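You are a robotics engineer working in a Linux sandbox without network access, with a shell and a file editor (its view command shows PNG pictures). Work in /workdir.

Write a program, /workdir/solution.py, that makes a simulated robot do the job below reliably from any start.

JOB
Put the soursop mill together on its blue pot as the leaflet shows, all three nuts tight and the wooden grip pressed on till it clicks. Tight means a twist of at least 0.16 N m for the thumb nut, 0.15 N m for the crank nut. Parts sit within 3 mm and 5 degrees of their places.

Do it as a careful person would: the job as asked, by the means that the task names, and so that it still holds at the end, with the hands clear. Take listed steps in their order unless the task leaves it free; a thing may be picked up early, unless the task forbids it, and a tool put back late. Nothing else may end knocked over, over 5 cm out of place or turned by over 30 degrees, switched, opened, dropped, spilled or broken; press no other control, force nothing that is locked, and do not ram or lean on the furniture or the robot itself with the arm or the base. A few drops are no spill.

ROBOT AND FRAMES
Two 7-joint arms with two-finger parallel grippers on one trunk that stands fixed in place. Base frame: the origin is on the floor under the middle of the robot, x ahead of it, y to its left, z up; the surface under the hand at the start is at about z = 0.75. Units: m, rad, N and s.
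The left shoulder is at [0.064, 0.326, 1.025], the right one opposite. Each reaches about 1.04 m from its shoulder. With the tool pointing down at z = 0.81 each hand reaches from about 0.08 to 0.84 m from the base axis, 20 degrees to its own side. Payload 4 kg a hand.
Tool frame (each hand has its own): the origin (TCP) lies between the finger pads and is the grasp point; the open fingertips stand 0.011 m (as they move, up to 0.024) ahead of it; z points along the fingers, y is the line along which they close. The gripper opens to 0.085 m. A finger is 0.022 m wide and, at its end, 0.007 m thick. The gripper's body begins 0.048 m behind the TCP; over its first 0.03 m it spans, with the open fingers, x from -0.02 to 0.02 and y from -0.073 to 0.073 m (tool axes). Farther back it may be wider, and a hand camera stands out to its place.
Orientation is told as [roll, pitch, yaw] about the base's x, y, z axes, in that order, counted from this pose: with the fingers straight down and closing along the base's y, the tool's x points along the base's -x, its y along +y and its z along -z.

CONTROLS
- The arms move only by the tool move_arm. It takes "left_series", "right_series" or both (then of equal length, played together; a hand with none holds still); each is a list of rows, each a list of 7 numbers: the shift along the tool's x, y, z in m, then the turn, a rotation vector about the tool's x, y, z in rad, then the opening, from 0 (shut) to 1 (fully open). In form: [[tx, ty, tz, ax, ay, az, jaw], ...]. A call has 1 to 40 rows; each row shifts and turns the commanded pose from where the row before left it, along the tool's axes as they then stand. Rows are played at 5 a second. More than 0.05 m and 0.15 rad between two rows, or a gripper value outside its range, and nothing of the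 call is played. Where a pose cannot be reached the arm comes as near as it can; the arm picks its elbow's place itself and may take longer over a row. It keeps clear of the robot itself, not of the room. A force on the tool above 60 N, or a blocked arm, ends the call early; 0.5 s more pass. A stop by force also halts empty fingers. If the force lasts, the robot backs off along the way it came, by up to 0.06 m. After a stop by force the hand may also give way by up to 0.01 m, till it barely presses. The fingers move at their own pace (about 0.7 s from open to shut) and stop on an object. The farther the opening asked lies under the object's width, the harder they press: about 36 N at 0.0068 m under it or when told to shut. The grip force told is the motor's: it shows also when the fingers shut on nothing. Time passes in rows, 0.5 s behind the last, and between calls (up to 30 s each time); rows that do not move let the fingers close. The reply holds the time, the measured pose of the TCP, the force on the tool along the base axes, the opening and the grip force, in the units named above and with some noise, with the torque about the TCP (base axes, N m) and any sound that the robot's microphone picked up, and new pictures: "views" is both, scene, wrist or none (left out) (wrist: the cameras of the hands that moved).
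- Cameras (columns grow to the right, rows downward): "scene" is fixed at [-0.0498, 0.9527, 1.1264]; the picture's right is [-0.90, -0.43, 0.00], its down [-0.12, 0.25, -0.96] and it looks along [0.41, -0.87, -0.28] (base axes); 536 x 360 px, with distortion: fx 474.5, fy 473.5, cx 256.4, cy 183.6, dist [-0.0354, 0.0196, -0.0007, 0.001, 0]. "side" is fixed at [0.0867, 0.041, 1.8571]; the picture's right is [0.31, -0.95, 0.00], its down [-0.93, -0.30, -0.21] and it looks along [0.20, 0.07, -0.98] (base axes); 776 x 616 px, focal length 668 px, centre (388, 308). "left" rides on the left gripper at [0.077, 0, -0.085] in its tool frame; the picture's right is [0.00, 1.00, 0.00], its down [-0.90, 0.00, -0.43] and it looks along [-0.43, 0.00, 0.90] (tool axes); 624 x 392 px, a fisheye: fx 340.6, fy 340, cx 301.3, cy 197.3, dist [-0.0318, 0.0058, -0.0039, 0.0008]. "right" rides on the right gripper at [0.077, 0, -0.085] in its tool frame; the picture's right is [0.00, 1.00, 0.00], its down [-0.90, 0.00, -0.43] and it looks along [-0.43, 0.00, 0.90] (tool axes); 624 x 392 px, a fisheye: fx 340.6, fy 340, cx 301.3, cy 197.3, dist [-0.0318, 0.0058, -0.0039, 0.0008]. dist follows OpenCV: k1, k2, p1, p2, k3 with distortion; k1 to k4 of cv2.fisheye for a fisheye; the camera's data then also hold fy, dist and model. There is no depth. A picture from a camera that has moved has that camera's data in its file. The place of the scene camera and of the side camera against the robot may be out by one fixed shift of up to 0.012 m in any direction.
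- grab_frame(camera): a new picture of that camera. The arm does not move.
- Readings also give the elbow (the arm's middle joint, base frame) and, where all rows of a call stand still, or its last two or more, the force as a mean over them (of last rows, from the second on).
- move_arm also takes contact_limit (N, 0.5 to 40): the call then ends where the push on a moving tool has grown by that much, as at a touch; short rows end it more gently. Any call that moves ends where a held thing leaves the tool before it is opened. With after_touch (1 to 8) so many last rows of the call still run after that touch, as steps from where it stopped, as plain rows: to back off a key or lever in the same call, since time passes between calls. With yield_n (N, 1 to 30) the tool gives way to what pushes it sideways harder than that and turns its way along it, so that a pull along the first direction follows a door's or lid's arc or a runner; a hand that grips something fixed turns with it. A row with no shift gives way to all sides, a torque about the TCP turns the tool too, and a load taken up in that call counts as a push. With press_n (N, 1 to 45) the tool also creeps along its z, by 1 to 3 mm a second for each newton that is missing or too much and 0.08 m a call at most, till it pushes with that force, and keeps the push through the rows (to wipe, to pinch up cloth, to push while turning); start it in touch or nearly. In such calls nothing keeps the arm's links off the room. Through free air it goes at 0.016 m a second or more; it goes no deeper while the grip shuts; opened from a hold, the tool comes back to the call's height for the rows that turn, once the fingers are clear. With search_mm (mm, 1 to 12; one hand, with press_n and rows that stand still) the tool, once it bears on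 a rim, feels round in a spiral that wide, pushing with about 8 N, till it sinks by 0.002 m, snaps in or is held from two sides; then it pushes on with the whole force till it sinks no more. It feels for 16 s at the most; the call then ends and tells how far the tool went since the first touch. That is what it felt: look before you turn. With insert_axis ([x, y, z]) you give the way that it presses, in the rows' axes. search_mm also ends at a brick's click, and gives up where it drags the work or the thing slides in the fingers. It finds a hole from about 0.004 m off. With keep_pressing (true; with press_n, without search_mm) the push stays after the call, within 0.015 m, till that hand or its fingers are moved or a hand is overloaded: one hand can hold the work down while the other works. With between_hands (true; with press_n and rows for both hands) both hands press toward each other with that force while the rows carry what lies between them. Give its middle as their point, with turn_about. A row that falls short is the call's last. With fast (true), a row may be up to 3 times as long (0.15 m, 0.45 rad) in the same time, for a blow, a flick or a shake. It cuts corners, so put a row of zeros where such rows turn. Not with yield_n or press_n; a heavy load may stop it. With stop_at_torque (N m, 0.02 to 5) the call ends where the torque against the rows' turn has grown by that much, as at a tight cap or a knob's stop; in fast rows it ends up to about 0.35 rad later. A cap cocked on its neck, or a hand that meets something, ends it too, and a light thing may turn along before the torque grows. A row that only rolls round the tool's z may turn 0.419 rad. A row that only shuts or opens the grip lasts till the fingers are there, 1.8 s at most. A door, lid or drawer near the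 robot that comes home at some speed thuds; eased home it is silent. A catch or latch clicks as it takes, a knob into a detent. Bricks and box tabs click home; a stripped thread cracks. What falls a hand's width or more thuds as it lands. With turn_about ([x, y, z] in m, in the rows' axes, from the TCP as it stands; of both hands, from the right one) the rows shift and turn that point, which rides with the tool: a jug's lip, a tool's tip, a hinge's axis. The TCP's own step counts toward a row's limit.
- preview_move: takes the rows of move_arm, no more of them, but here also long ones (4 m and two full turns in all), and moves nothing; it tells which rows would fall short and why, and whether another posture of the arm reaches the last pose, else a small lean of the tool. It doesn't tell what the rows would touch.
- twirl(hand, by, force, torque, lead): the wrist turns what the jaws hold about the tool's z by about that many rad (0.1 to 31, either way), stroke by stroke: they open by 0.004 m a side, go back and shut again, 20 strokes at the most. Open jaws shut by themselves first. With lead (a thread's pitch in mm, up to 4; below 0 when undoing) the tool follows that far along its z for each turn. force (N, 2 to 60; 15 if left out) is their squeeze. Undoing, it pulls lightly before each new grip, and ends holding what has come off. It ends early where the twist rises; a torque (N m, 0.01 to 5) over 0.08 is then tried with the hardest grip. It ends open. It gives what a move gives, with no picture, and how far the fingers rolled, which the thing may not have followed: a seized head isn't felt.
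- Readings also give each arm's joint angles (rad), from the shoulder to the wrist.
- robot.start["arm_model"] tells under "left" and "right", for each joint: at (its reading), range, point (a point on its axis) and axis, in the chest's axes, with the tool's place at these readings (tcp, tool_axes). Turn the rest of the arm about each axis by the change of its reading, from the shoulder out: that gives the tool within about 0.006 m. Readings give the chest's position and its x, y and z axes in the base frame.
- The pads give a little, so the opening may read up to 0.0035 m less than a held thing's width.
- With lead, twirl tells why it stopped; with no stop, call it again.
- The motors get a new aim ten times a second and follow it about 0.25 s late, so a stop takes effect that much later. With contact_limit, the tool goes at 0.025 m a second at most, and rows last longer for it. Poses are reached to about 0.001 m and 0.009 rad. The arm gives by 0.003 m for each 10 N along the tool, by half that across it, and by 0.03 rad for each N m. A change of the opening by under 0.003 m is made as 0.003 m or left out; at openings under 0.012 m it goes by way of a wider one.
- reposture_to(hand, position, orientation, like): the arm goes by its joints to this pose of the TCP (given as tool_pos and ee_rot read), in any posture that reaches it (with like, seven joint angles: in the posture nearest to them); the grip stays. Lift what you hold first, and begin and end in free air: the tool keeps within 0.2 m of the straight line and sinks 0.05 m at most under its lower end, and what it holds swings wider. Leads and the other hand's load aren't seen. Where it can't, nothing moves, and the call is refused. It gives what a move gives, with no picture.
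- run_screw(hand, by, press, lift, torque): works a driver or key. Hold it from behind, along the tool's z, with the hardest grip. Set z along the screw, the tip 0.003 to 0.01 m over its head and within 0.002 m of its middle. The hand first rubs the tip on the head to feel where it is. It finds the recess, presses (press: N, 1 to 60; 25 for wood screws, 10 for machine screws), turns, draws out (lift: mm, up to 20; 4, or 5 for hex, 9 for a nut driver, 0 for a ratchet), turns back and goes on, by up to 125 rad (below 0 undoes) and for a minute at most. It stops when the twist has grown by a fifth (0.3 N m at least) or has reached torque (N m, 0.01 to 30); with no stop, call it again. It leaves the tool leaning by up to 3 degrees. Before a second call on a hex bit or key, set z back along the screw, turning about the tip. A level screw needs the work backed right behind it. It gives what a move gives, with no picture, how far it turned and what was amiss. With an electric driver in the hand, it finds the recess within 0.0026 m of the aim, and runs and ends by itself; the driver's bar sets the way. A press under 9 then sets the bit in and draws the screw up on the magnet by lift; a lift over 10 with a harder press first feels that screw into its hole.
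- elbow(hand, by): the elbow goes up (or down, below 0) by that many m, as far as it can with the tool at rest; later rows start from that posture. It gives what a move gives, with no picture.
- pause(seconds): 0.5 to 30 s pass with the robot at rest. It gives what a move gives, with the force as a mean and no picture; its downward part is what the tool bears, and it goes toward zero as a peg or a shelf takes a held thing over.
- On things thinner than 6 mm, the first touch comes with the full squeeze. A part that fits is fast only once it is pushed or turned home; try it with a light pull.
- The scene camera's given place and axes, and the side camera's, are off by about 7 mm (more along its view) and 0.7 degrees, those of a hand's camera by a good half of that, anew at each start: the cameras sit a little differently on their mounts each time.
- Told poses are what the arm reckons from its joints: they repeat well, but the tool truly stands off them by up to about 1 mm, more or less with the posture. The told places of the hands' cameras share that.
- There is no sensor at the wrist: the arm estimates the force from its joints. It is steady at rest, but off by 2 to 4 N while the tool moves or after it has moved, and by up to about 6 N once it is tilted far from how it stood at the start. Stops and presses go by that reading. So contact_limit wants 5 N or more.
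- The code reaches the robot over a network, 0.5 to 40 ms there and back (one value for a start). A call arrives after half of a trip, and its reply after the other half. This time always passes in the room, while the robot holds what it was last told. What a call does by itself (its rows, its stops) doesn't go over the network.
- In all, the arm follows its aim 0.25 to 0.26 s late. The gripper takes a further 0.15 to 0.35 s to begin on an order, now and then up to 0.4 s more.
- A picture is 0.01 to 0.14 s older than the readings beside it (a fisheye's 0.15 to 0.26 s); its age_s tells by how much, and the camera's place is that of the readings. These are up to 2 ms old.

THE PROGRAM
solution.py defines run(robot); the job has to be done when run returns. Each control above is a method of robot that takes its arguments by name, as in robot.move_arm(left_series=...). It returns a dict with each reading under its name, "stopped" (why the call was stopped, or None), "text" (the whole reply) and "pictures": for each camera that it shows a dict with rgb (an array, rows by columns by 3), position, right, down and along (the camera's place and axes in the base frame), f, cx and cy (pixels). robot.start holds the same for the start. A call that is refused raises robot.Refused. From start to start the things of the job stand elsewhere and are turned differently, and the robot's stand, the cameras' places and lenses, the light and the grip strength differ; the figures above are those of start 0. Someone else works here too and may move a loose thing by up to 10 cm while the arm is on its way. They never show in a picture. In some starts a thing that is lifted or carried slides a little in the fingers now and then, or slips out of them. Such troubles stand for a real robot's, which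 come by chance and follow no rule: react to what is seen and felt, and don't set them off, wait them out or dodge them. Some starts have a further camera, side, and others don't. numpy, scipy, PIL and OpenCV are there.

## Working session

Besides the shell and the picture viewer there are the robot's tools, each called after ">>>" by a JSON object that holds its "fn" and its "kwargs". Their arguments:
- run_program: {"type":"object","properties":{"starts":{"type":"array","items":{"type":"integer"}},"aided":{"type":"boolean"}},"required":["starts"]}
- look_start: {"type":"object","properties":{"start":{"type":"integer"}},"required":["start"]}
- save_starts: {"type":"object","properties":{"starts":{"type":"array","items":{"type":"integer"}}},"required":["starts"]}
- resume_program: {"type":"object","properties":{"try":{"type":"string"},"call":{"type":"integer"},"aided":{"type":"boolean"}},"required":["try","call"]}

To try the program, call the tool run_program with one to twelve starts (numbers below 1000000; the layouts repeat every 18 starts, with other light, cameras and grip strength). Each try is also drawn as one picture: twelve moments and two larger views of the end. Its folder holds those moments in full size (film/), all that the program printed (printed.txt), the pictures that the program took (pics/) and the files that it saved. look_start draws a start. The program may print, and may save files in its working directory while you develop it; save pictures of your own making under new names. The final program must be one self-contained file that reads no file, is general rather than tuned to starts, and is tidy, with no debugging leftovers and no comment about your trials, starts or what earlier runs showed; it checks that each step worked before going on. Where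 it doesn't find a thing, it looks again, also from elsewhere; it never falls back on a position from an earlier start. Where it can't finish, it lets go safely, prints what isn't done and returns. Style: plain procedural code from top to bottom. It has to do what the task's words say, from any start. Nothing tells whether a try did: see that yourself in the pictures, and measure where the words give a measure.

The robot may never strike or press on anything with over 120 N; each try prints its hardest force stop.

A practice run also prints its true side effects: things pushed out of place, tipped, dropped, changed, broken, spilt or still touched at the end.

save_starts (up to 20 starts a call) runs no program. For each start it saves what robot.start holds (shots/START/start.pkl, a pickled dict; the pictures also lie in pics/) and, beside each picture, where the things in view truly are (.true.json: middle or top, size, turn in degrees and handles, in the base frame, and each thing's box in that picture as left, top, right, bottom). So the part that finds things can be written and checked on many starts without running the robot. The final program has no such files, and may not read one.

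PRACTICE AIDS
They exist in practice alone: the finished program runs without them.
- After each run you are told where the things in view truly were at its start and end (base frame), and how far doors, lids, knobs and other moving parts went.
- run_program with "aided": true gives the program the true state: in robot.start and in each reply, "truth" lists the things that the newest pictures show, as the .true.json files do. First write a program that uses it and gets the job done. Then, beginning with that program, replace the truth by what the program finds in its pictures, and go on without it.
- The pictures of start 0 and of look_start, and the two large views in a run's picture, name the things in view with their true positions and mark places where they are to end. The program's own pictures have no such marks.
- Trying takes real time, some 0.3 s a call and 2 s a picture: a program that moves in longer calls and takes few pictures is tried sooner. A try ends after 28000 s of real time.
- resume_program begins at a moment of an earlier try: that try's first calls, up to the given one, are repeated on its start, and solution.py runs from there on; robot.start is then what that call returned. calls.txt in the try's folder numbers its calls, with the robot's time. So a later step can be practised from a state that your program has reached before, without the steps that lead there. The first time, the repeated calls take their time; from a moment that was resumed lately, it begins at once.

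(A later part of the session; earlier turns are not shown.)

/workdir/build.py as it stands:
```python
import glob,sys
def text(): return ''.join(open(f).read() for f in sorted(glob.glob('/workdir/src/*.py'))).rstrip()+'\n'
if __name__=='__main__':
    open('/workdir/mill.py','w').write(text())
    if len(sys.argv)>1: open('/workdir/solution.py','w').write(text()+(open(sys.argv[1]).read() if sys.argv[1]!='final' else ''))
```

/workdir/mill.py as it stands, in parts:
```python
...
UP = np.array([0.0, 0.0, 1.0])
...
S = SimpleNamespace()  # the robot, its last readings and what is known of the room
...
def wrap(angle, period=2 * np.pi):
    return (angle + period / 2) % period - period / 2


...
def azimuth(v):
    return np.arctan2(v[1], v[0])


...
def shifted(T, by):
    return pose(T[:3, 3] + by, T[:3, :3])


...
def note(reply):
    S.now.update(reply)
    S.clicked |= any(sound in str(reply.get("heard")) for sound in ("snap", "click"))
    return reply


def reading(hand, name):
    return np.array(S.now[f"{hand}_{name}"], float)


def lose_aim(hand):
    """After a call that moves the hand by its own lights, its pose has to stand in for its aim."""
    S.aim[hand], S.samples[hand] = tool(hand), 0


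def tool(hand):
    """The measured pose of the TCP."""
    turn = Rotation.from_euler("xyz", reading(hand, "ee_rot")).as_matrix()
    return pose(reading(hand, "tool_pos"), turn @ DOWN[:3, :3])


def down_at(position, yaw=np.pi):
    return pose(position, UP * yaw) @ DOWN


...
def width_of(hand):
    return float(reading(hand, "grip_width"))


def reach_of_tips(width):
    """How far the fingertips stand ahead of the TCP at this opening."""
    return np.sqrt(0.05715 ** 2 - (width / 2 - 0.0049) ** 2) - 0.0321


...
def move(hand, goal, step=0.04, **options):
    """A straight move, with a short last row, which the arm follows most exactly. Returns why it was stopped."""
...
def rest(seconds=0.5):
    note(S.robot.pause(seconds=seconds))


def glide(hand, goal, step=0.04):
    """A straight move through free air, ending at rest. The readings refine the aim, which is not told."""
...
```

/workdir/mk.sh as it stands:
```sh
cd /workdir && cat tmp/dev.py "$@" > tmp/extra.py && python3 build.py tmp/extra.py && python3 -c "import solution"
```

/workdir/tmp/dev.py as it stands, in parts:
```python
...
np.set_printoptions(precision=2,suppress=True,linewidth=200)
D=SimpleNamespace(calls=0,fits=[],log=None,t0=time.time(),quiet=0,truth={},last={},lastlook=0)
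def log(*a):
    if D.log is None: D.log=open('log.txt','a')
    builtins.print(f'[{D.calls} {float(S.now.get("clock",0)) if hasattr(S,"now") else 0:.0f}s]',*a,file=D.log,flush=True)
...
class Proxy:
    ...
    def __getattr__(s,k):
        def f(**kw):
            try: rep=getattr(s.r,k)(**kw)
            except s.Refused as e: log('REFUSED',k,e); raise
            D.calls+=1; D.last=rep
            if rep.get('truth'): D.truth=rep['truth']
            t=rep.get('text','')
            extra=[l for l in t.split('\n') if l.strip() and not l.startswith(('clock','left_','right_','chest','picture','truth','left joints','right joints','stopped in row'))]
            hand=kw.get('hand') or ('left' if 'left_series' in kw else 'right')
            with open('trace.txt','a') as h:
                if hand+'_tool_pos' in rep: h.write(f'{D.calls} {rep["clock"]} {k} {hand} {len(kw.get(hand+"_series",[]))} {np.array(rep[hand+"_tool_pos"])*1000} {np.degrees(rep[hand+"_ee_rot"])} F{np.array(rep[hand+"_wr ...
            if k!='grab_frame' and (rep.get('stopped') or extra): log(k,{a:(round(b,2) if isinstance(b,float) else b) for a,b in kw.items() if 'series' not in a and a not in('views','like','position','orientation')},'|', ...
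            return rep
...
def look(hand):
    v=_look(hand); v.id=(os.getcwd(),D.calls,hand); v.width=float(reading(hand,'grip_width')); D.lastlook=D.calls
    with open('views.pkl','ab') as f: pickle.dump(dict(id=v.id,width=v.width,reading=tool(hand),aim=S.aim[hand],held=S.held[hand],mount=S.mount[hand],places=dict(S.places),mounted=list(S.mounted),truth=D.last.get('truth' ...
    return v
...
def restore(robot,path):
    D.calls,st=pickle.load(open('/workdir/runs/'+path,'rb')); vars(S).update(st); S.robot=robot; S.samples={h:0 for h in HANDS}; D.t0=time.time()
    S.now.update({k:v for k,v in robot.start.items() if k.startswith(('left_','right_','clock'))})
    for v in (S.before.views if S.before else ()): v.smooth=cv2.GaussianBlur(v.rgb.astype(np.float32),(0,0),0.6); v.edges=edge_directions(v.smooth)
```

```bash
cd /workdir; grep -c STATE runs/035_start60/log.txt; grep STATE runs/035_start60/log.txt | head -70 | cut -c1-150
```

```text
2008
[718 1622s] STATE start N-509 off 0 hop 68 rotor 72/t1 crank 72/t6/z903
[722 1669s] STATE twirled N-443 off -1 hop 68 rotor 71/t2 crank 70/t2/z904 [0.53 0.1  0.93]
[722 1669s] STATE tip [-28.69  19.45  20.32] 145.86204708923168
[722 1669s] STATE yaw -111.98990971797127 [ 0.18  0.64 -0.47  1.41  0.3   1.16  1.27]
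[728 1679s] STATE pressed (np.float64(0.24266971989077474), np.float64(-0.8894444373023719), np.float64(2.6)) N-443 off -1 hop 68 rotor 71/t2 crank 70
[732 1683s] STATE shut (np.float64(-0.13888761652731313), np.float64(-0.026650140250325832), np.float64(0.10000000000000009)) N-443 off -1 hop 68 roto
[735 1685s] STATE near tool 90 Ft +0.0 Fr +0.6 Fz +0.1 | N-443 off -1 hop 68 rotor 71/t3 crank 70/t3/z905
[738 1687s] STATE near tool 80 Ft +0.1 Fr +0.7 Fz -0.2 | N-443 off -2 hop 67 rotor 71/t3 crank 69/t3/z905
[741 1688s] STATE near tool 70 Ft +0.3 Fr +1.6 Fz -0.5 | N-443 off -1 hop 67 rotor 70/t3 crank 69/t3/z905
[744 1690s] STATE near tool 60 Ft +0.4 Fr +1.9 Fz -0.7 | N-444 off -2 hop 66 rotor 69/t3 crank 67/t3/z905
[747 1692s] STATE near tool 50 Ft +0.2 Fr +2.1 Fz -0.9 | N-444 off -1 hop 65 rotor 68/t3 crank 67/t3/z905
[750 1694s] STATE near tool 40 Ft +0.2 Fr +2.1 Fz -0.8 | N-445 off -1 hop 64 rotor 67/t3 crank 66/t3/z905
[753 1696s] STATE near tool 30 Ft +0.4 Fr +2.2 Fz -0.9 | N-446 off 0 hop 64 rotor 66/t3 crank 66/t3/z905
[756 1698s] STATE near tool 20 Ft +0.3 Fr +2.0 Fz -0.9 | N-446 off 0 hop 63 rotor 65/t3 crank 65/t3/z905
[759 1699s] STATE near tool 10 Ft +0.3 Fr +2.0 Fz -0.7 | N-446 off -1 hop 63 rotor 65/t4 crank 64/t4/z906
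[762 1701s] STATE near tool 0 Ft +0.4 Fr +2.0 Fz -0.4 | N-445 off -1 hop 63 rotor 65/t4 crank 64/t4/z906
[765 1703s] STATE near tool -10 Ft +0.4 Fr +2.2 Fz -0.4 | N-446 off -1 hop 61 rotor 64/t3 crank 63/t3/z905
[768 1705s] STATE near tool -20 Ft +0.3 Fr +2.0 Fz -0.3 | N-447 off 0 hop 61 rotor 63/t4 crank 63/t3/z906
[771 1707s] STATE near tool -30 Ft +0.3 Fr +2.1 Fz -0.3 | N-446 off 0 hop 61 rotor 63/t4 crank 63/t4/z906
[774 1708s] STATE near tool -40 Ft +0.7 Fr +2.1 Fz +0.1 | N-447 off 0 hop 61 rotor 62/t4 crank 62/t4/z906
[777 1710s] STATE near tool -50 Ft +0.7 Fr +2.2 Fz +0.1 | N-446 off 0 hop 61 rotor 62/t4 crank 62/t4/z907
[780 1712s] STATE near tool -60 Ft +0.5 Fr +2.0 Fz +0.3 | N-447 off 0 hop 60 rotor 61/t4 crank 61/t4/z907
[783 1714s] STATE near tool -70 Ft +1.2 Fr +2.1 Fz +1.0 | N-447 off -1 hop 60 rotor 61/t5 crank 60/t5/z907
[786 1716s] STATE near tool -80 Ft +0.7 Fr +2.3 Fz +0.7 | N-448 off 0 hop 58 rotor 59/t5 crank 59/t5/z907
[789 1718s] STATE near tool -90 Ft +0.9 Fr +2.8 Fz +0.9 | N-448 off 0 hop 58 rotor 59/t5 crank 59/t5/z907
[792 1720s] STATE near tool -100 Ft +1.2 Fr +2.9 Fz +1.2 | N-448 off 0 hop 58 rotor 59/t5 crank 59/t5/z908
[795 1721s] STATE near tool -110 Ft +1.2 Fr +3.0 Fz +1.2 | N-448 off 0 hop 57 rotor 58/t5 crank 58/t5/z908
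[798 1723s] STATE near tool -120 Ft +0.9 Fr +3.1 Fz +1.0 | N-449 off 0 hop 56 rotor 57/t5 crank 57/t5/z908
[806 1737s] STATE near tool 50 Ft -2.1 Fr +4.0 Fz -0.8 | N-567 off 3 hop 54 rotor 59/t3 crank 62/t4/z905
[809 1739s] STATE near tool 40 Ft -2.8 Fr +3.9 Fz -0.7 | N-559 off 4 hop 54 rotor 57/t3 crank 61/t4/z905
[812 1742s] STATE near tool 30 Ft -2.7 Fr +4.0 Fz -0.8 | N-549 off 3 hop 54 rotor 57/t3 crank 60/t4/z905
[815 1744s] STATE near tool 20 Ft -2.9 Fr +3.9 Fz -0.8 | N-540 off 3 hop 54 rotor 56/t3 crank 59/t4/z905
[818 1746s] STATE near tool 10 Ft -3.0 Fr +3.7 Fz -0.9 | N-530 off 3 hop 54 rotor 56/t3 crank 59/t4/z905
[821 1748s] STATE near tool 0 Ft -2.9 Fr +3.9 Fz -0.7 | N-521 off 3 hop 54 rotor 55/t3 crank 58/t3/z905
[824 1750s] STATE near tool -10 Ft -3.1 Fr +4.2 Fz -0.7 | N-512 off 3 hop 54 rotor 54/t3 crank 57/t3/z905
[827 1753s] STATE near tool -20 Ft -2.9 Fr +4.5 Fz -0.9 | N-503 off 3 hop 54 rotor 53/t4 crank 56/t4/z906
[830 1755s] STATE near tool -30 Ft -3.0 Fr +4.5 Fz -0.8 | N-493 off 3 hop 53 rotor 53/t4 crank 56/t4/z906
[833 1757s] STATE near tool -40 Ft -3.0 Fr +4.5 Fz -0.8 | N-484 off 2 hop 53 rotor 52/t4 crank 54/t3/z906
[836 1759s] STATE near tool -50 Ft -3.3 Fr +4.4 Fz -0.8 | N-475 off 3 hop 53 rotor 51/t4 crank 54/t3/z906
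[839 1762s] STATE near tool -60 Ft -3.7 Fr +4.8 Fz -1.3 | N-466 off 3 hop 53 rotor 50/t4 crank 53/t3/z906
[842 1764s] STATE near tool -70 Ft -3.5 Fr +4.9 Fz -1.5 | N-457 off 2 hop 54 rotor 49/t4 crank 51/t3/z906
[845 1766s] STATE near tool -80 Ft -3.7 Fr +4.7 Fz -1.6 | N-448 off 3 hop 54 rotor 48/t4 crank 51/t3/z906
[848 1768s] STATE near tool -90 Ft -3.6 Fr +5.1 Fz -1.8 | N-439 off 3 hop 53 rotor 48/t4 crank 51/t3/z906
[851 1770s] STATE near tool -100 Ft -3.4 Fr +5.0 Fz -1.6 | N-428 off 3 hop 53 rotor 48/t4 crank 51/t4/z906
[854 1773s] STATE near tool -110 Ft -4.0 Fr +5.1 Fz -2.3 | N-418 off 3 hop 53 rotor 48/t4 crank 51/t4/z906
[857 1775s] STATE near tool -120 Ft -3.9 Fr +5.2 Fz -1.7 | N-408 off 2 hop 53 rotor 48/t4 crank 50/t4/z906
[865 1789s] STATE near tool 50 Ft -3.0 Fr +3.6 Fz -0.5 | N-399 off 2 hop 53 rotor 47/t3 crank 49/t3/z906
[868 1792s] STATE near tool 40 Ft -3.5 Fr +3.7 Fz -0.7 | N-391 off 3 hop 53 rotor 45/t3 crank 48/t3/z906
[871 1794s] STATE near tool 30 Ft -3.3 Fr +3.5 Fz -0.9 | N-381 off 2 hop 53 rotor 45/t3 crank 47/t3/z906
[874 1796s] STATE near tool 20 Ft -3.3 Fr +3.8 Fz -0.8 | N-373 off 3 hop 52 rotor 43/t3 crank 46/t3/z906
[877 1798s] STATE near tool 10 Ft -3.3 Fr +3.9 Fz -0.6 | N-363 off 2 hop 52 rotor 43/t3 crank 45/t3/z906
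[880 1800s] STATE near tool 0 Ft -3.8 Fr +4.3 Fz -0.4 | N-359 off 2 hop 51 rotor 37/t3 crank 39/t3/z906
[883 1803s] STATE near tool -10 Ft -4.2 Fr +4.3 Fz -0.5 | N-355 off 2 hop 50 rotor 31/t3 crank 33/t3/z906
[886 1805s] STATE near tool -20 Ft -5.1 Fr +4.3 Fz -0.1 | N-351 off 2 hop 49 rotor 25/t3 crank 27/t3/z906
[889 1807s] STATE near tool -30 Ft -5.7 Fr +3.9 Fz +0.7 | N-349 off 2 hop 49 rotor 17/t3 crank 19/t3/z906
[892 1809s] STATE near tool -40 Ft -7.1 Fr +4.0 Fz +1.4 | N-348 off 2 hop 49 rotor 8/t3 crank 10/t3/z906
[895 1812s] STATE near tool -50 Ft -6.9 Fr +3.0 Fz +2.7 | N-346 off 2 hop 48 rotor 0/t3 crank 2/t3/z906
[898 1814s] STATE near tool -60 Ft -7.3 Fr +2.2 Fz +3.3 | N-344 off 2 hop 48 rotor -8/t3 crank -6/t3/z906
[901 1816s] STATE near tool -70 Ft -6.9 Fr +1.7 Fz +4.0 | N-343 off 2 hop 48 rotor -17/t3 crank -15/t3/z906
[904 1818s] STATE near tool -80 Ft -6.4 Fr +1.9 Fz +4.2 | N-343 off 2 hop 48 rotor -27/t3 crank -25/t3/z907
[907 1820s] STATE near tool -90 Ft -5.4 Fr +2.6 Fz +4.6 | N-343 off 2 hop 50 rotor -37/t3 crank -35/t3/z907
[910 1823s] STATE near tool -100 Ft -5.4 Fr +2.6 Fz +4.7 | N-343 off 2 hop 50 rotor -47/t3 crank -45/t3/z907
[913 1825s] STATE near tool -110 Ft -5.3 Fr +2.5 Fz +4.6 | N-343 off 2 hop 50 rotor -57/t3 crank -55/t3/z906
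[916 1827s] STATE near tool -120 Ft -5.1 Fr +2.6 Fz +4.8 | N-343 off 2 hop 51 rotor -67/t3 crank -65/t3/z906
[924 1841s] STATE near tool 50 Ft -4.0 Fr +3.1 Fz +4.9 | N-343 off 2 hop 51 rotor -77/t2 crank -75/t2/z905
[927 1843s] STATE near tool 40 Ft -4.1 Fr +3.1 Fz +5.0 | N-344 off 2 hop 51 rotor -87/t2 crank -85/t2/z905
[930 1845s] STATE near tool 30 Ft -4.0 Fr +3.0 Fz +5.1 | N-343 off 2 hop 51 rotor -97/t2 crank -95/t2/z905
[933 1847s] STATE near tool 20 Ft -4.0 Fr +3.0 Fz +5.0 | N-343 off 2 hop 51 rotor -106/t2 crank -104/t2/z904
[936 1850s] STATE near tool 10 Ft -4.1 Fr +3.1 Fz +5.0 | N-343 off 2 hop 51 rotor -117/t3 crank -115/t3/z904
[939 1852s] STATE near tool 0 Ft -4.1 Fr +3.1 Fz +5.0 | N-343 off 2 hop 51 rotor -127/t3 crank -125/t3/z904
```

```bash
cd /workdir; grep STATE runs/035_start60/log.txt | sed -n '71,135p' | cut -d' ' -f5- | cut -c1-110; echo; grep STATE runs/035_start60/log.txt | awk 'NR>135 && NR%60==0' | cut -d' ' -f5- | cut -c1-110; grep -h heard runs/035_start60/log.txt | head -3
```

```text
tool -10 Ft -4.1 Fr +3.1 Fz +4.9 | N-343 off 2 hop 51 rotor -137/t3 crank -135/t3/z904
tool -20 Ft -4.0 Fr +3.1 Fz +5.2 | N-343 off 2 hop 51 rotor -147/t3 crank -145/t3/z904
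tool -30 Ft -4.2 Fr +3.1 Fz +4.6 | N-343 off 2 hop 51 rotor -157/t3 crank -155/t3/z904
tool -40 Ft -4.1 Fr +3.0 Fz +4.8 | N-343 off 2 hop 51 rotor -167/t3 crank -165/t3/z904
tool -50 Ft -4.0 Fr +2.1 Fz +4.9 | N-343 off 2 hop 51 rotor -177/t3 crank -175/t3/z904
tool -60 Ft -4.8 Fr +1.5 Fz +4.8 | N-343 off 2 hop 51 rotor 173/t3 crank 175/t3/z904
tool -70 Ft -5.1 Fr +1.4 Fz +4.8 | N-342 off 2 hop 51 rotor 164/t3 crank 166/t3/z904
tool -80 Ft -5.4 Fr +1.3 Fz +4.2 | N-343 off 2 hop 51 rotor 154/t3 crank 156/t3/z904
tool -90 Ft -5.6 Fr +2.6 Fz +5.0 | N-340 off 2 hop 51 rotor 147/t3 crank 149/t3/z904
tool -100 Ft -5.4 Fr +2.5 Fz +5.1 | N-330 off 2 hop 51 rotor 147/t3 crank 149/t3/z904
tool -110 Ft -5.6 Fr +2.6 Fz +5.0 | N-320 off 2 hop 51 rotor 147/t3 crank 149/t3/z904
tool -120 Ft -6.2 Fr +2.5 Fz +5.3 | N-311 off 2 hop 51 rotor 146/t3 crank 148/t3/z904
tool 50 Ft -4.9 Fr +3.4 Fz +5.2 | N-300 off 2 hop 51 rotor 148/t2 crank 150/t2/z904
tool 40 Ft -5.0 Fr +3.4 Fz +5.1 | N-292 off 3 hop 51 rotor 147/t1 crank 150/t1/z904
tool 30 Ft -4.8 Fr +3.5 Fz +5.1 | N-282 off 3 hop 51 rotor 147/t1 crank 150/t1/z904
tool 20 Ft -5.0 Fr +3.5 Fz +5.1 | N-272 off 3 hop 51 rotor 147/t1 crank 150/t1/z904
tool 10 Ft -5.0 Fr +3.4 Fz +5.2 | N-262 off 3 hop 51 rotor 147/t1 crank 150/t1/z904
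tool 0 Ft -5.0 Fr +3.5 Fz +5.0 | N-252 off 2 hop 51 rotor 147/t1 crank 149/t1/z904
tool -10 Ft -5.3 Fr +3.5 Fz +5.1 | N-242 off 3 hop 51 rotor 146/t1 crank 149/t1/z904
tool -20 Ft -5.0 Fr +3.3 Fz +5.0 | N-233 off 3 hop 51 rotor 146/t1 crank 149/t1/z904
tool -30 Ft -5.1 Fr +3.3 Fz +5.1 | N-223 off 3 hop 51 rotor 146/t2 crank 149/t2/z904
tool -40 Ft -5.2 Fr +3.4 Fz +5.1 | N-214 off 4 hop 51 rotor 145/t2 crank 149/t2/z904
tool -50 Ft -5.3 Fr +3.4 Fz +4.9 | N-204 off 3 hop 51 rotor 145/t2 crank 148/t2/z904
tool -60 Ft -5.2 Fr +3.3 Fz +4.9 | N-194 off 4 hop 51 rotor 144/t2 crank 148/t2/z904
tool -70 Ft -5.4 Fr +3.4 Fz +4.9 | N-184 off 4 hop 51 rotor 144/t2 crank 148/t2/z904
tool -80 Ft -9.6 Fr +2.8 Fz +4.1 | N-179 off 5 hop 50 rotor 141/t3 crank 146/t2/z904
tool -90 Ft -10.9 Fr +2.8 Fz +3.4 | N-175 off 5 hop 49 rotor 140/t3 crank 145/t2/z904
tool -100 Ft -10.9 Fr +2.8 Fz +3.4 | N-173 off 5 hop 49 rotor 141/t3 crank 146/t2/z904
tool -110 Ft -8.6 Fr +3.0 Fz +4.0 | N-174 off 5 hop 50 rotor 143/t2 crank 148/t2/z904
tool -120 Ft -8.3 Fr +3.1 Fz +3.9 | N-167 off 5 hop 50 rotor 143/t2 crank 148/t2/z904
tool 50 Ft -5.2 Fr +4.3 Fz +4.6 | N-158 off 6 hop 51 rotor 143/t1 crank 149/t1/z904
tool 40 Ft -5.5 Fr +4.4 Fz +4.4 | N-153 off 10 hop 51 rotor 139/t1 crank 149/t1/z904
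tool 30 Ft -5.6 Fr +4.4 Fz +4.2 | N-146 off 12 hop 51 rotor 136/t1 crank 148/t1/z904
tool 20 Ft -7.2 Fr +3.9 Fz +3.5 | N-146 off 17 hop 50 rotor 129/t2 crank 146/t2/z904
tool 10 Ft -10.8 Fr +3.5 Fz +2.9 | N-145 off 16 hop 49 rotor 128/t3 crank 144/t3/z904
tool 0 Ft -11.4 Fr +3.4 Fz +2.7 | N-146 off 16 hop 48 rotor 126/t3 crank 142/t3/z904
tool -10 Ft -10.0 Fr +4.1 Fz +3.1 | N-146 off 16 hop 48 rotor 127/t4 crank 143/t4/z904
tool -20 Ft -10.9 Fr +4.4 Fz +3.1 | N-146 off 15 hop 45 rotor 124/t3 crank 139/t3/z904
tool -30 Ft -12.0 Fr +5.1 Fz +2.4 | N-146 off 15 hop 43 rotor 122/t3 crank 137/t3/z904
tool -40 Ft -9.8 Fr +7.4 Fz +3.8 | N-146 off 15 hop 44 rotor 124/t4 crank 139/t4/z904
tool -50 Ft -6.6 Fr +12.1 Fz +3.5 | N-146 off 15 hop 44 rotor 149/t7 crank 164/t7/z905
tool -60 Ft -6.8 Fr +12.7 Fz +3.3 | N-147 off 15 hop 44 rotor 149/t7 crank 164/t7/z905
tool -70 Ft -3.7 Fr +3.4 Fz -5.8 | N-147 off 15 hop 44 rotor 148/t7 crank 163/t7/z906
tool -80 Ft -3.9 Fr +2.5 Fz -5.3 | N-147 off 15 hop 43 rotor 147/t7 crank 162/t7/z906
tool -90 Ft -3.2 Fr +3.0 Fz -4.3 | N-146 off 14 hop 43 rotor 146/t7 crank 160/t7/z906
tool -100 Ft -3.0 Fr +3.2 Fz -3.6 | N-146 off 14 hop 43 rotor 146/t7 crank 160/t7/z906
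tool -110 Ft -2.7 Fr +3.4 Fz -3.3 | N-146 off 14 hop 43 rotor 146/t8 crank 160/t8/z906
tool -120 Ft -3.7 Fr +1.8 Fz -4.2 | N-146 off 14 hop 41 rotor 142/t3 crank 156/t3/z903
tool 50 Ft +0.3 Fr +0.5 Fz +2.3 | N-148 off 14 hop 35 rotor 112/t0 crank 126/t0/z904
tool 40 Ft +0.4 Fr +0.4 Fz +2.1 | N-148 off 14 hop 35 rotor 112/t0 crank 126/t0/z904
tool 30 Ft +0.4 Fr +0.6 Fz +2.3 | N-148 off 14 hop 35 rotor 112/t0 crank 126/t0/z904
tool 20 Ft +0.3 Fr +0.5 Fz +2.3 | N-148 off 14 hop 35 rotor 112/t0 crank 126/t0/z904
tool 10 Ft +0.3 Fr +0.5 Fz +2.1 | N-148 off 14 hop 35 rotor 112/t0 crank 126/t0/z904
tool 0 Ft +0.3 Fr +0.6 Fz +2.1 | N-148 off 14 hop 35 rotor 112/t0 crank 126/t0/z904
tool -10 Ft +0.2 Fr +0.5 Fz +2.2 | N-148 off 14 hop 35 rotor 112/t0 crank 126/t0/z904
tool -20 Ft +0.1 Fr +0.5 Fz +2.1 | N-148 off 14 hop 35 rotor 112/t0 crank 126/t0/z904
tool -30 Ft +0.2 Fr +0.6 Fz +2.2 | N-148 off 14 hop 35 rotor 112/t0 crank 126/t0/z904
tool -40 Ft +0.1 Fr +0.7 Fz +2.2 | N-148 off 14 hop 35 rotor 112/t0 crank 126/t0/z904
tool -50 Ft +0.1 Fr +0.5 Fz +2.1 | N-148 off 14 hop 35 rotor 112/t0 crank 126/t0/z904
tool -60 Ft +0.2 Fr +0.3 Fz +2.2 | N-148 off 14 hop 35 rotor 112/t0 crank 126/t0/z904
tool -70 Ft +0.2 Fr +0.3 Fz +1.9 | N-148 off 14 hop 35 rotor 112/t0 crank 126/t0/z904
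tool -80 Ft +0.1 Fr +0.4 Fz +1.9 | N-148 off 14 hop 35 rotor 112/t0 crank 126/t0/z904
tool -90 Ft +0.1 Fr +0.4 Fz +1.9 | N-148 off 14 hop 35 rotor 112/t0 crank 126/t0/z904
tool -100 Ft +0.1 Fr +0.4 Fz +1.9 | N-148 off 14 hop 35 rotor 112/t0 crank 126/t0/z904
tool -110 Ft +0.0 Fr +0.6 Fz +1.9 | N-148 off 14 hop 35 rotor 112/t0 crank 126/t0/z904

tool -20 Ft +1.8 Fr -0.7 Fz -0.7 | N-148 off 14 hop 35 rotor 112/t0 crank 126/t0/z904
tool -80 Ft +1.8 Fr -1.4 Fz -0.8 | N-147 off 14 hop 34 rotor 113/t0 crank 127/t0/z904
tool 40 Ft +2.1 Fr -1.7 Fz +1.5 | N-147 off 14 hop 34 rotor 113/t0 crank 127/t0/z904
tool -20 Ft +2.3 Fr -0.7 Fz +2.7 | N-147 off 14 hop 34 rotor 113/t0 crank 127/t0/z904
tool -80 Ft +1.0 Fr -0.6 Fz +2.8 | N-147 off 14 hop 34 rotor 113/t0 crank 127/t0/z904
tool 40 Ft +0.3 Fr -0.3 Fz +0.7 | N-147 off 14 hop 33 rotor 113/t0 crank 127/t0/z904
tool -20 Ft +1.8 Fr -0.6 Fz -0.2 | N-147 off 14 hop 33 rotor 113/t0 crank 127/t0/z904
tool -80 Ft +2.2 Fr -0.4 Fz +1.5 | N-147 off 14 hop 33 rotor 113/t1 crank 127/t1/z904
tool 40 Ft +1.4 Fr +0.8 Fz +0.8 | N-147 off 14 hop 33 rotor 113/t1 crank 127/t1/z904
tool -20 Ft +2.4 Fr -0.4 Fz -0.1 | N-147 off 14 hop 33 rotor 113/t1 crank 127/t1/z904
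tool -80 Ft +2.6 Fr +0.1 Fz -0.3 | N-147 off 14 hop 33 rotor 113/t1 crank 127/t1/z904
tool 40 Ft +2.4 Fr +0.7 Fz -0.3 | N-147 off 13 hop 33 rotor 113/t1 crank 126/t1/z904
tool -20 Ft +2.4 Fr +1.3 Fz -0.4 | N-148 off 14 hop 33 rotor 112/t1 crank 126/t1/z904
tool -80 Ft +1.8 Fr +0.9 Fz -1.6 | N-148 off 14 hop 33 rotor 112/t1 crank 126/t1/z904
tool 40 Ft +3.8 Fr -1.1 Fz -2.4 | N-148 off 14 hop 33 rotor 112/t1 crank 126/t1/z904
tool -20 Ft +1.4 Fr -0.0 Fz -2.8 | N-147 off 14 hop 33 rotor 112/t1 crank 126/t1/z904
tool -80 Ft +1.8 Fr +1.6 Fz -1.8 | N-148 off 14 hop 33 rotor 112/t1 crank 126/t1/z904
tool 40 Ft +3.8 Fr -0.3 Fz -1.5 | N-147 off 14 hop 33 rotor 112/t1 crank 126/t1/z904
tool -20 Ft +3.2 Fr -1.9 Fz -0.8 | N-147 off 14 hop 33 rotor 112/t1 crank 126/t1/z904
tool -80 Ft +2.4 Fr -1.1 Fz -2.3 | N-147 off 14 hop 32 rotor 112/t1 crank 126/t1/z904
tool 40 Ft +2.4 Fr +0.5 Fz -1.0 | N-147 off 14 hop 32 rotor 112/t1 crank 126/t1/z904
tool -20 Ft +2.5 Fr -0.0 Fz -2.1 | N-147 off 14 hop 32 rotor 112/t1 crank 126/t1/z904
tool -80 Ft +1.6 Fr +0.2 Fz -1.6 | N-147 off 14 hop 32 rotor 112/t1 crank 126/t1/z904
tool 40 Ft +3.0 Fr -0.2 Fz -1.3 | N-147 off 14 hop 32 rotor 112/t1 crank 126/t1/z905
tool -20 Ft +0.9 Fr +0.5 Fz -2.3 | N-147 off 14 hop 32 rotor 112/t0 crank 126/t0/z904
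tool -80 Ft +1.2 Fr +0.4 Fz -2.3 | N-147 off 14 hop 31 rotor 112/t1 crank 126/t1/z904
tool 40 Ft +2.6 Fr +1.0 Fz -1.7 | N-147 off 14 hop 31 rotor 112/t1 crank 126/t1/z904
tool -20 Ft +1.6 Fr +1.1 Fz -2.6 | N-147 off 14 hop 31 rotor 112/t1 crank 126/t1/z904
tool -80 Ft +1.1 Fr +0.9 Fz +0.6 | N-148 off 14 hop 31 rotor 112/t1 crank 126/t1/z904
tool 40 Ft +2.4 Fr +0.4 Fz +1.2 | N-147 off 14 hop 31 rotor 112/t1 crank 126/t1/z905
tool -20 Ft +1.7 Fr +2.3 Fz +0.9 | N-147 off 14 hop 31 rotor 112/t1 crank 126/t1/z904
```

```bash
cd /workdir && python3 - <<'EOF'
s=open('tmp/dev.py').read()
s=s.replace("        def f(**kw):\n","        def f(**kw):\n            if time.time()-D.t0>D.limit: raise SystemError('dev wall-clock guard')\n")
s=s.replace("truth={},last={},lastlook=0)","truth={},last={},lastlook=0,limit=5400)")
open('tmp/dev.py','w').write(s)
EOF
cat > tmp/x10.py <<'EOF'
def truth():
    look('left'); t={x['name']:x for x in D.truth}
    g=lambda n:t.get(n,{'yaw':np.nan,'tilt':np.nan,'centre':[0,0,0]})
    r,a,n,hp=g('red paddle rotor'),g('crank arm'),g('crank nut'),g('mill hopper')
    x=r['yaw']-n['yaw']
    if D.x is None: D.x=x+149
    return f"N{(x-D.x+120)%360-120:+.0f} off {wrap(a['yaw']-r['yaw'],90):.0f} hop {hp['yaw']:.0f} {np.array(hp['centre'][:2])*1000} rotor {r['yaw']:.0f}/t{r['tilt']} crank {a['yaw']:.0f}/t{a['tilt']}/z{a['centre'][2]*1000:.0f} R {(tool('right')[:3,3]*1000).round(1)} F {reading('right','wrist_force')} w{width_of('right')*1000:.1f}"
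def tw(**k):
    r=note(S.robot.twirl(hand='left',lead=1.0,**k)); lose_aim('left'); S.opening['left']=width_of('left')
    z=S.places['crank'][2,3]+0.012+0.006+reach_of_tips(0.0286)
    glide('left',down_at([*tool('left')[:2,3],z],azimuth(-tool('left')[:3,0]))); log('STATE',k,f"rolled {np.degrees(r['fingers rolled']):.0f}",'STOP' if r['stopped'] else '',truth()); return r['stopped']
def run(robot):
    D.limit=900
    restore(Proxy(robot),'034_start60/cp_near.pkl')
    D.x=None; log('STATE start',truth())
    F0=reading('right','wrist_force')[2]
    for i in range(7):
        move('right',shifted(S.aim['right'],-UP*0.0015),0.001); rest(); log('STATE press',i,truth())
        if reading('right','wrist_force')[2]-F0>22: break
    tw(by=7.5,torque=0.1)
    tw(by=3,torque=0.1)
    for i in range(3):
        if tw(by=2.0,torque=0.28,force=40): break
    tw(by=1.0,torque=0.28,force=40)
    tw(by=1.0,torque=0.35,force=40)
EOF
sh mk.sh tmp/x10.py
```

```text
(no output)
```

>>> {"fn": "resume_program", "kwargs": {"try": "034_start60", "call": 717, "aided": true}}

```text
start 60: the program ran to its end; ended at 1761 s after 42 calls; force stops 0; side effects: mill rotor is still touched; picture: runs/036_start60/film.png
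truly, at the start (base frame, m): enamel catch pot middle [0.529, 0.101, 0.785], turned -33.0 degrees; mill hopper middle [0.531, 0.421, 0.799], turned 77.0 degrees; sieve disc middle [0.36, 0.342, 0.768], turned -88.0 degrees; red paddle rotor middle [0.627, -0.307, 0.809], turned 85.0 degrees; coil spring middle [0.649, -0.227, 0.758], turned 91.0 degrees; brass bush middle [0.63, -0.069, 0.755], turned 4.0 degrees; bridge bar middle [0.363, -0.24, 0.771], turned -87.0 degrees; crank arm middle [0.466, -0.357, 0.773], turned 0.0 degrees; thumb nut middle [0.366, 0.532, 0.766], turned -167.0 degrees; thumb nut middle [0.342, 0.48, 0.766], turned 71.0 degrees; crank nut middle [0.422, -0.07, 0.759], turned -83.0 degrees; wooden crank grip middle [0.579, -0.15, 0.771], turned 37.0 degrees; soursop mill parts board middle [0.473, -0.235, 0.764], turned -87.0 degrees; soursop mill parts board middle [0.453, 0.406, 0.754], turned -88.0 degrees; soursop mill leaflet middle [0.793, 0.135, 0.883], turned -87.0 degrees
truly, at the end (base frame, m): enamel catch pot middle [0.527, 0.101, 0.785], turned -40.0 degrees; mill hopper middle [0.526, 0.101, 0.841], turned 66.0 degrees; sieve disc middle [0.527, 0.1, 0.814], turned -103.0 degrees; red paddle rotor middle [0.526, 0.101, 0.861], turned 64.0 degrees; coil spring middle [0.526, 0.1, 0.845], turned 24.0 degrees; brass bush middle [0.525, 0.101, 0.861], turned -47.0 degrees; bridge bar middle [0.526, 0.101, 0.869], turned 66.0 degrees; crank arm middle [0.536, 0.128, 0.905], turned 63.0 degrees; thumb nut middle [0.489, 0.019, 0.88], turned 165.0 degrees; thumb nut middle [0.563, 0.183, 0.88], turned 48.0 degrees; crank nut middle [0.524, 0.103, 0.911], turned -76.0 degrees; wooden crank grip middle [0.572, -0.139, 0.779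], turned -53.0 degrees; soursop mill parts board middle [0.453, 0.406, 0.754], turned -88.0 degrees; soursop mill leaflet middle [0.793, 0.135, 0.883], turned -87.0 degrees; soursop mill parts board middle [0.473, -0.235, 0.764], turned -87.0 degrees
```

```bash
cd /workdir; grep -E "STATE|heard" runs/036_start60/log.txt | cut -c1-220
```

```text
[718 1622s] STATE start N+211 off 0 hop 68 [528. 104.] rotor 72/t1 crank 72/t6/z903 R [459.4 149.5 818.5] F [ 1.  -2.5  0.4] w85.1
[721 1625s] STATE press 0 N+212 off -1 hop 68 [528. 104.] rotor 72/t2 crank 71/t6/z903 R [459.6 149.6 818.1] F [ 0.9 -2.7  2.3] w85.1
[724 1627s] STATE press 1 N+211 off 0 hop 68 [528. 104.] rotor 71/t2 crank 71/t6/z903 R [459.9 149.7 817.6] F [ 1.5 -2.3  3.9] w85.1
[727 1629s] STATE press 2 N+211 off 0 hop 68 [528. 104.] rotor 71/t2 crank 71/t6/z903 R [460.1 149.7 817.4] F [ 1.4 -2.6  5.1] w85.1
[730 1631s] STATE press 3 N+211 off 0 hop 68 [528. 104.] rotor 71/t2 crank 71/t6/z903 R [460.3 150.1 817.1] F [ 1.2 -2.4  6.3] w85.1
[733 1633s] STATE press 4 N+212 off -1 hop 68 [528. 104.] rotor 71/t2 crank 70/t6/z903 R [460.6 150.5 816.8] F [ 1.5 -2.4  8.9] w85.8
[736 1635s] STATE press 5 N+211 off 0 hop 68 [528. 104.] rotor 70/t2 crank 70/t6/z903 R [460.8 150.6 816.6] F [ 1.5 -2.6  9.9] w85.8
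[739 1637s] STATE press 6 N+211 off -1 hop 68 [528. 104.] rotor 70/t3 crank 69/t6/z903 R [461.1 151.  816.3] F [ 1.1 -2.8 12.5] w85.8
[743 1686s] STATE {'by': 7.5, 'torque': 0.1} rolled 430  N-78 off 0 hop 68 [527. 104.] rotor 69/t3 crank 69/t3/z905 R [461.3 151.6 816.1] F [ 1.8 -2.  11.9] w85.8
[747 1703s] STATE {'by': 3, 'torque': 0.1} rolled 73 STOP N+9 off 0 hop 68 [527. 104.] rotor 71/t3 crank 71/t3/z905 R [461.1 151.2 816. ] F [ 1.6 -2.5 12.4] w85.8
[751 1724s] STATE {'by': 2.0, 'torque': 0.28, 'force': 40} rolled 11 STOP N+23 off -1 hop 67 [527. 103.] rotor 68/t3 crank 67/t3/z905 R [460.7 152.3 816.2] F [ 1.6  0.3 11.7] w85.8
[755 1746s] STATE {'by': 1.0, 'torque': 0.28, 'force': 40} rolled 8 STOP N+26 off -1 hop 67 [527. 103.] rotor 68/t3 crank 67/t3/z905 R [460.4 152.4 816.1] F [ 2.  -0.4  9.7] w85.8
[759 1761s] STATE {'by': 1.0, 'torque': 0.35, 'force': 40} rolled 7 STOP N+34 off -1 hop 66 [526. 101.] rotor 64/t3 crank 63/t3/z905 R [460.1 152.5 816. ] F [ 1.8  0.6 10.3] w85.8
```

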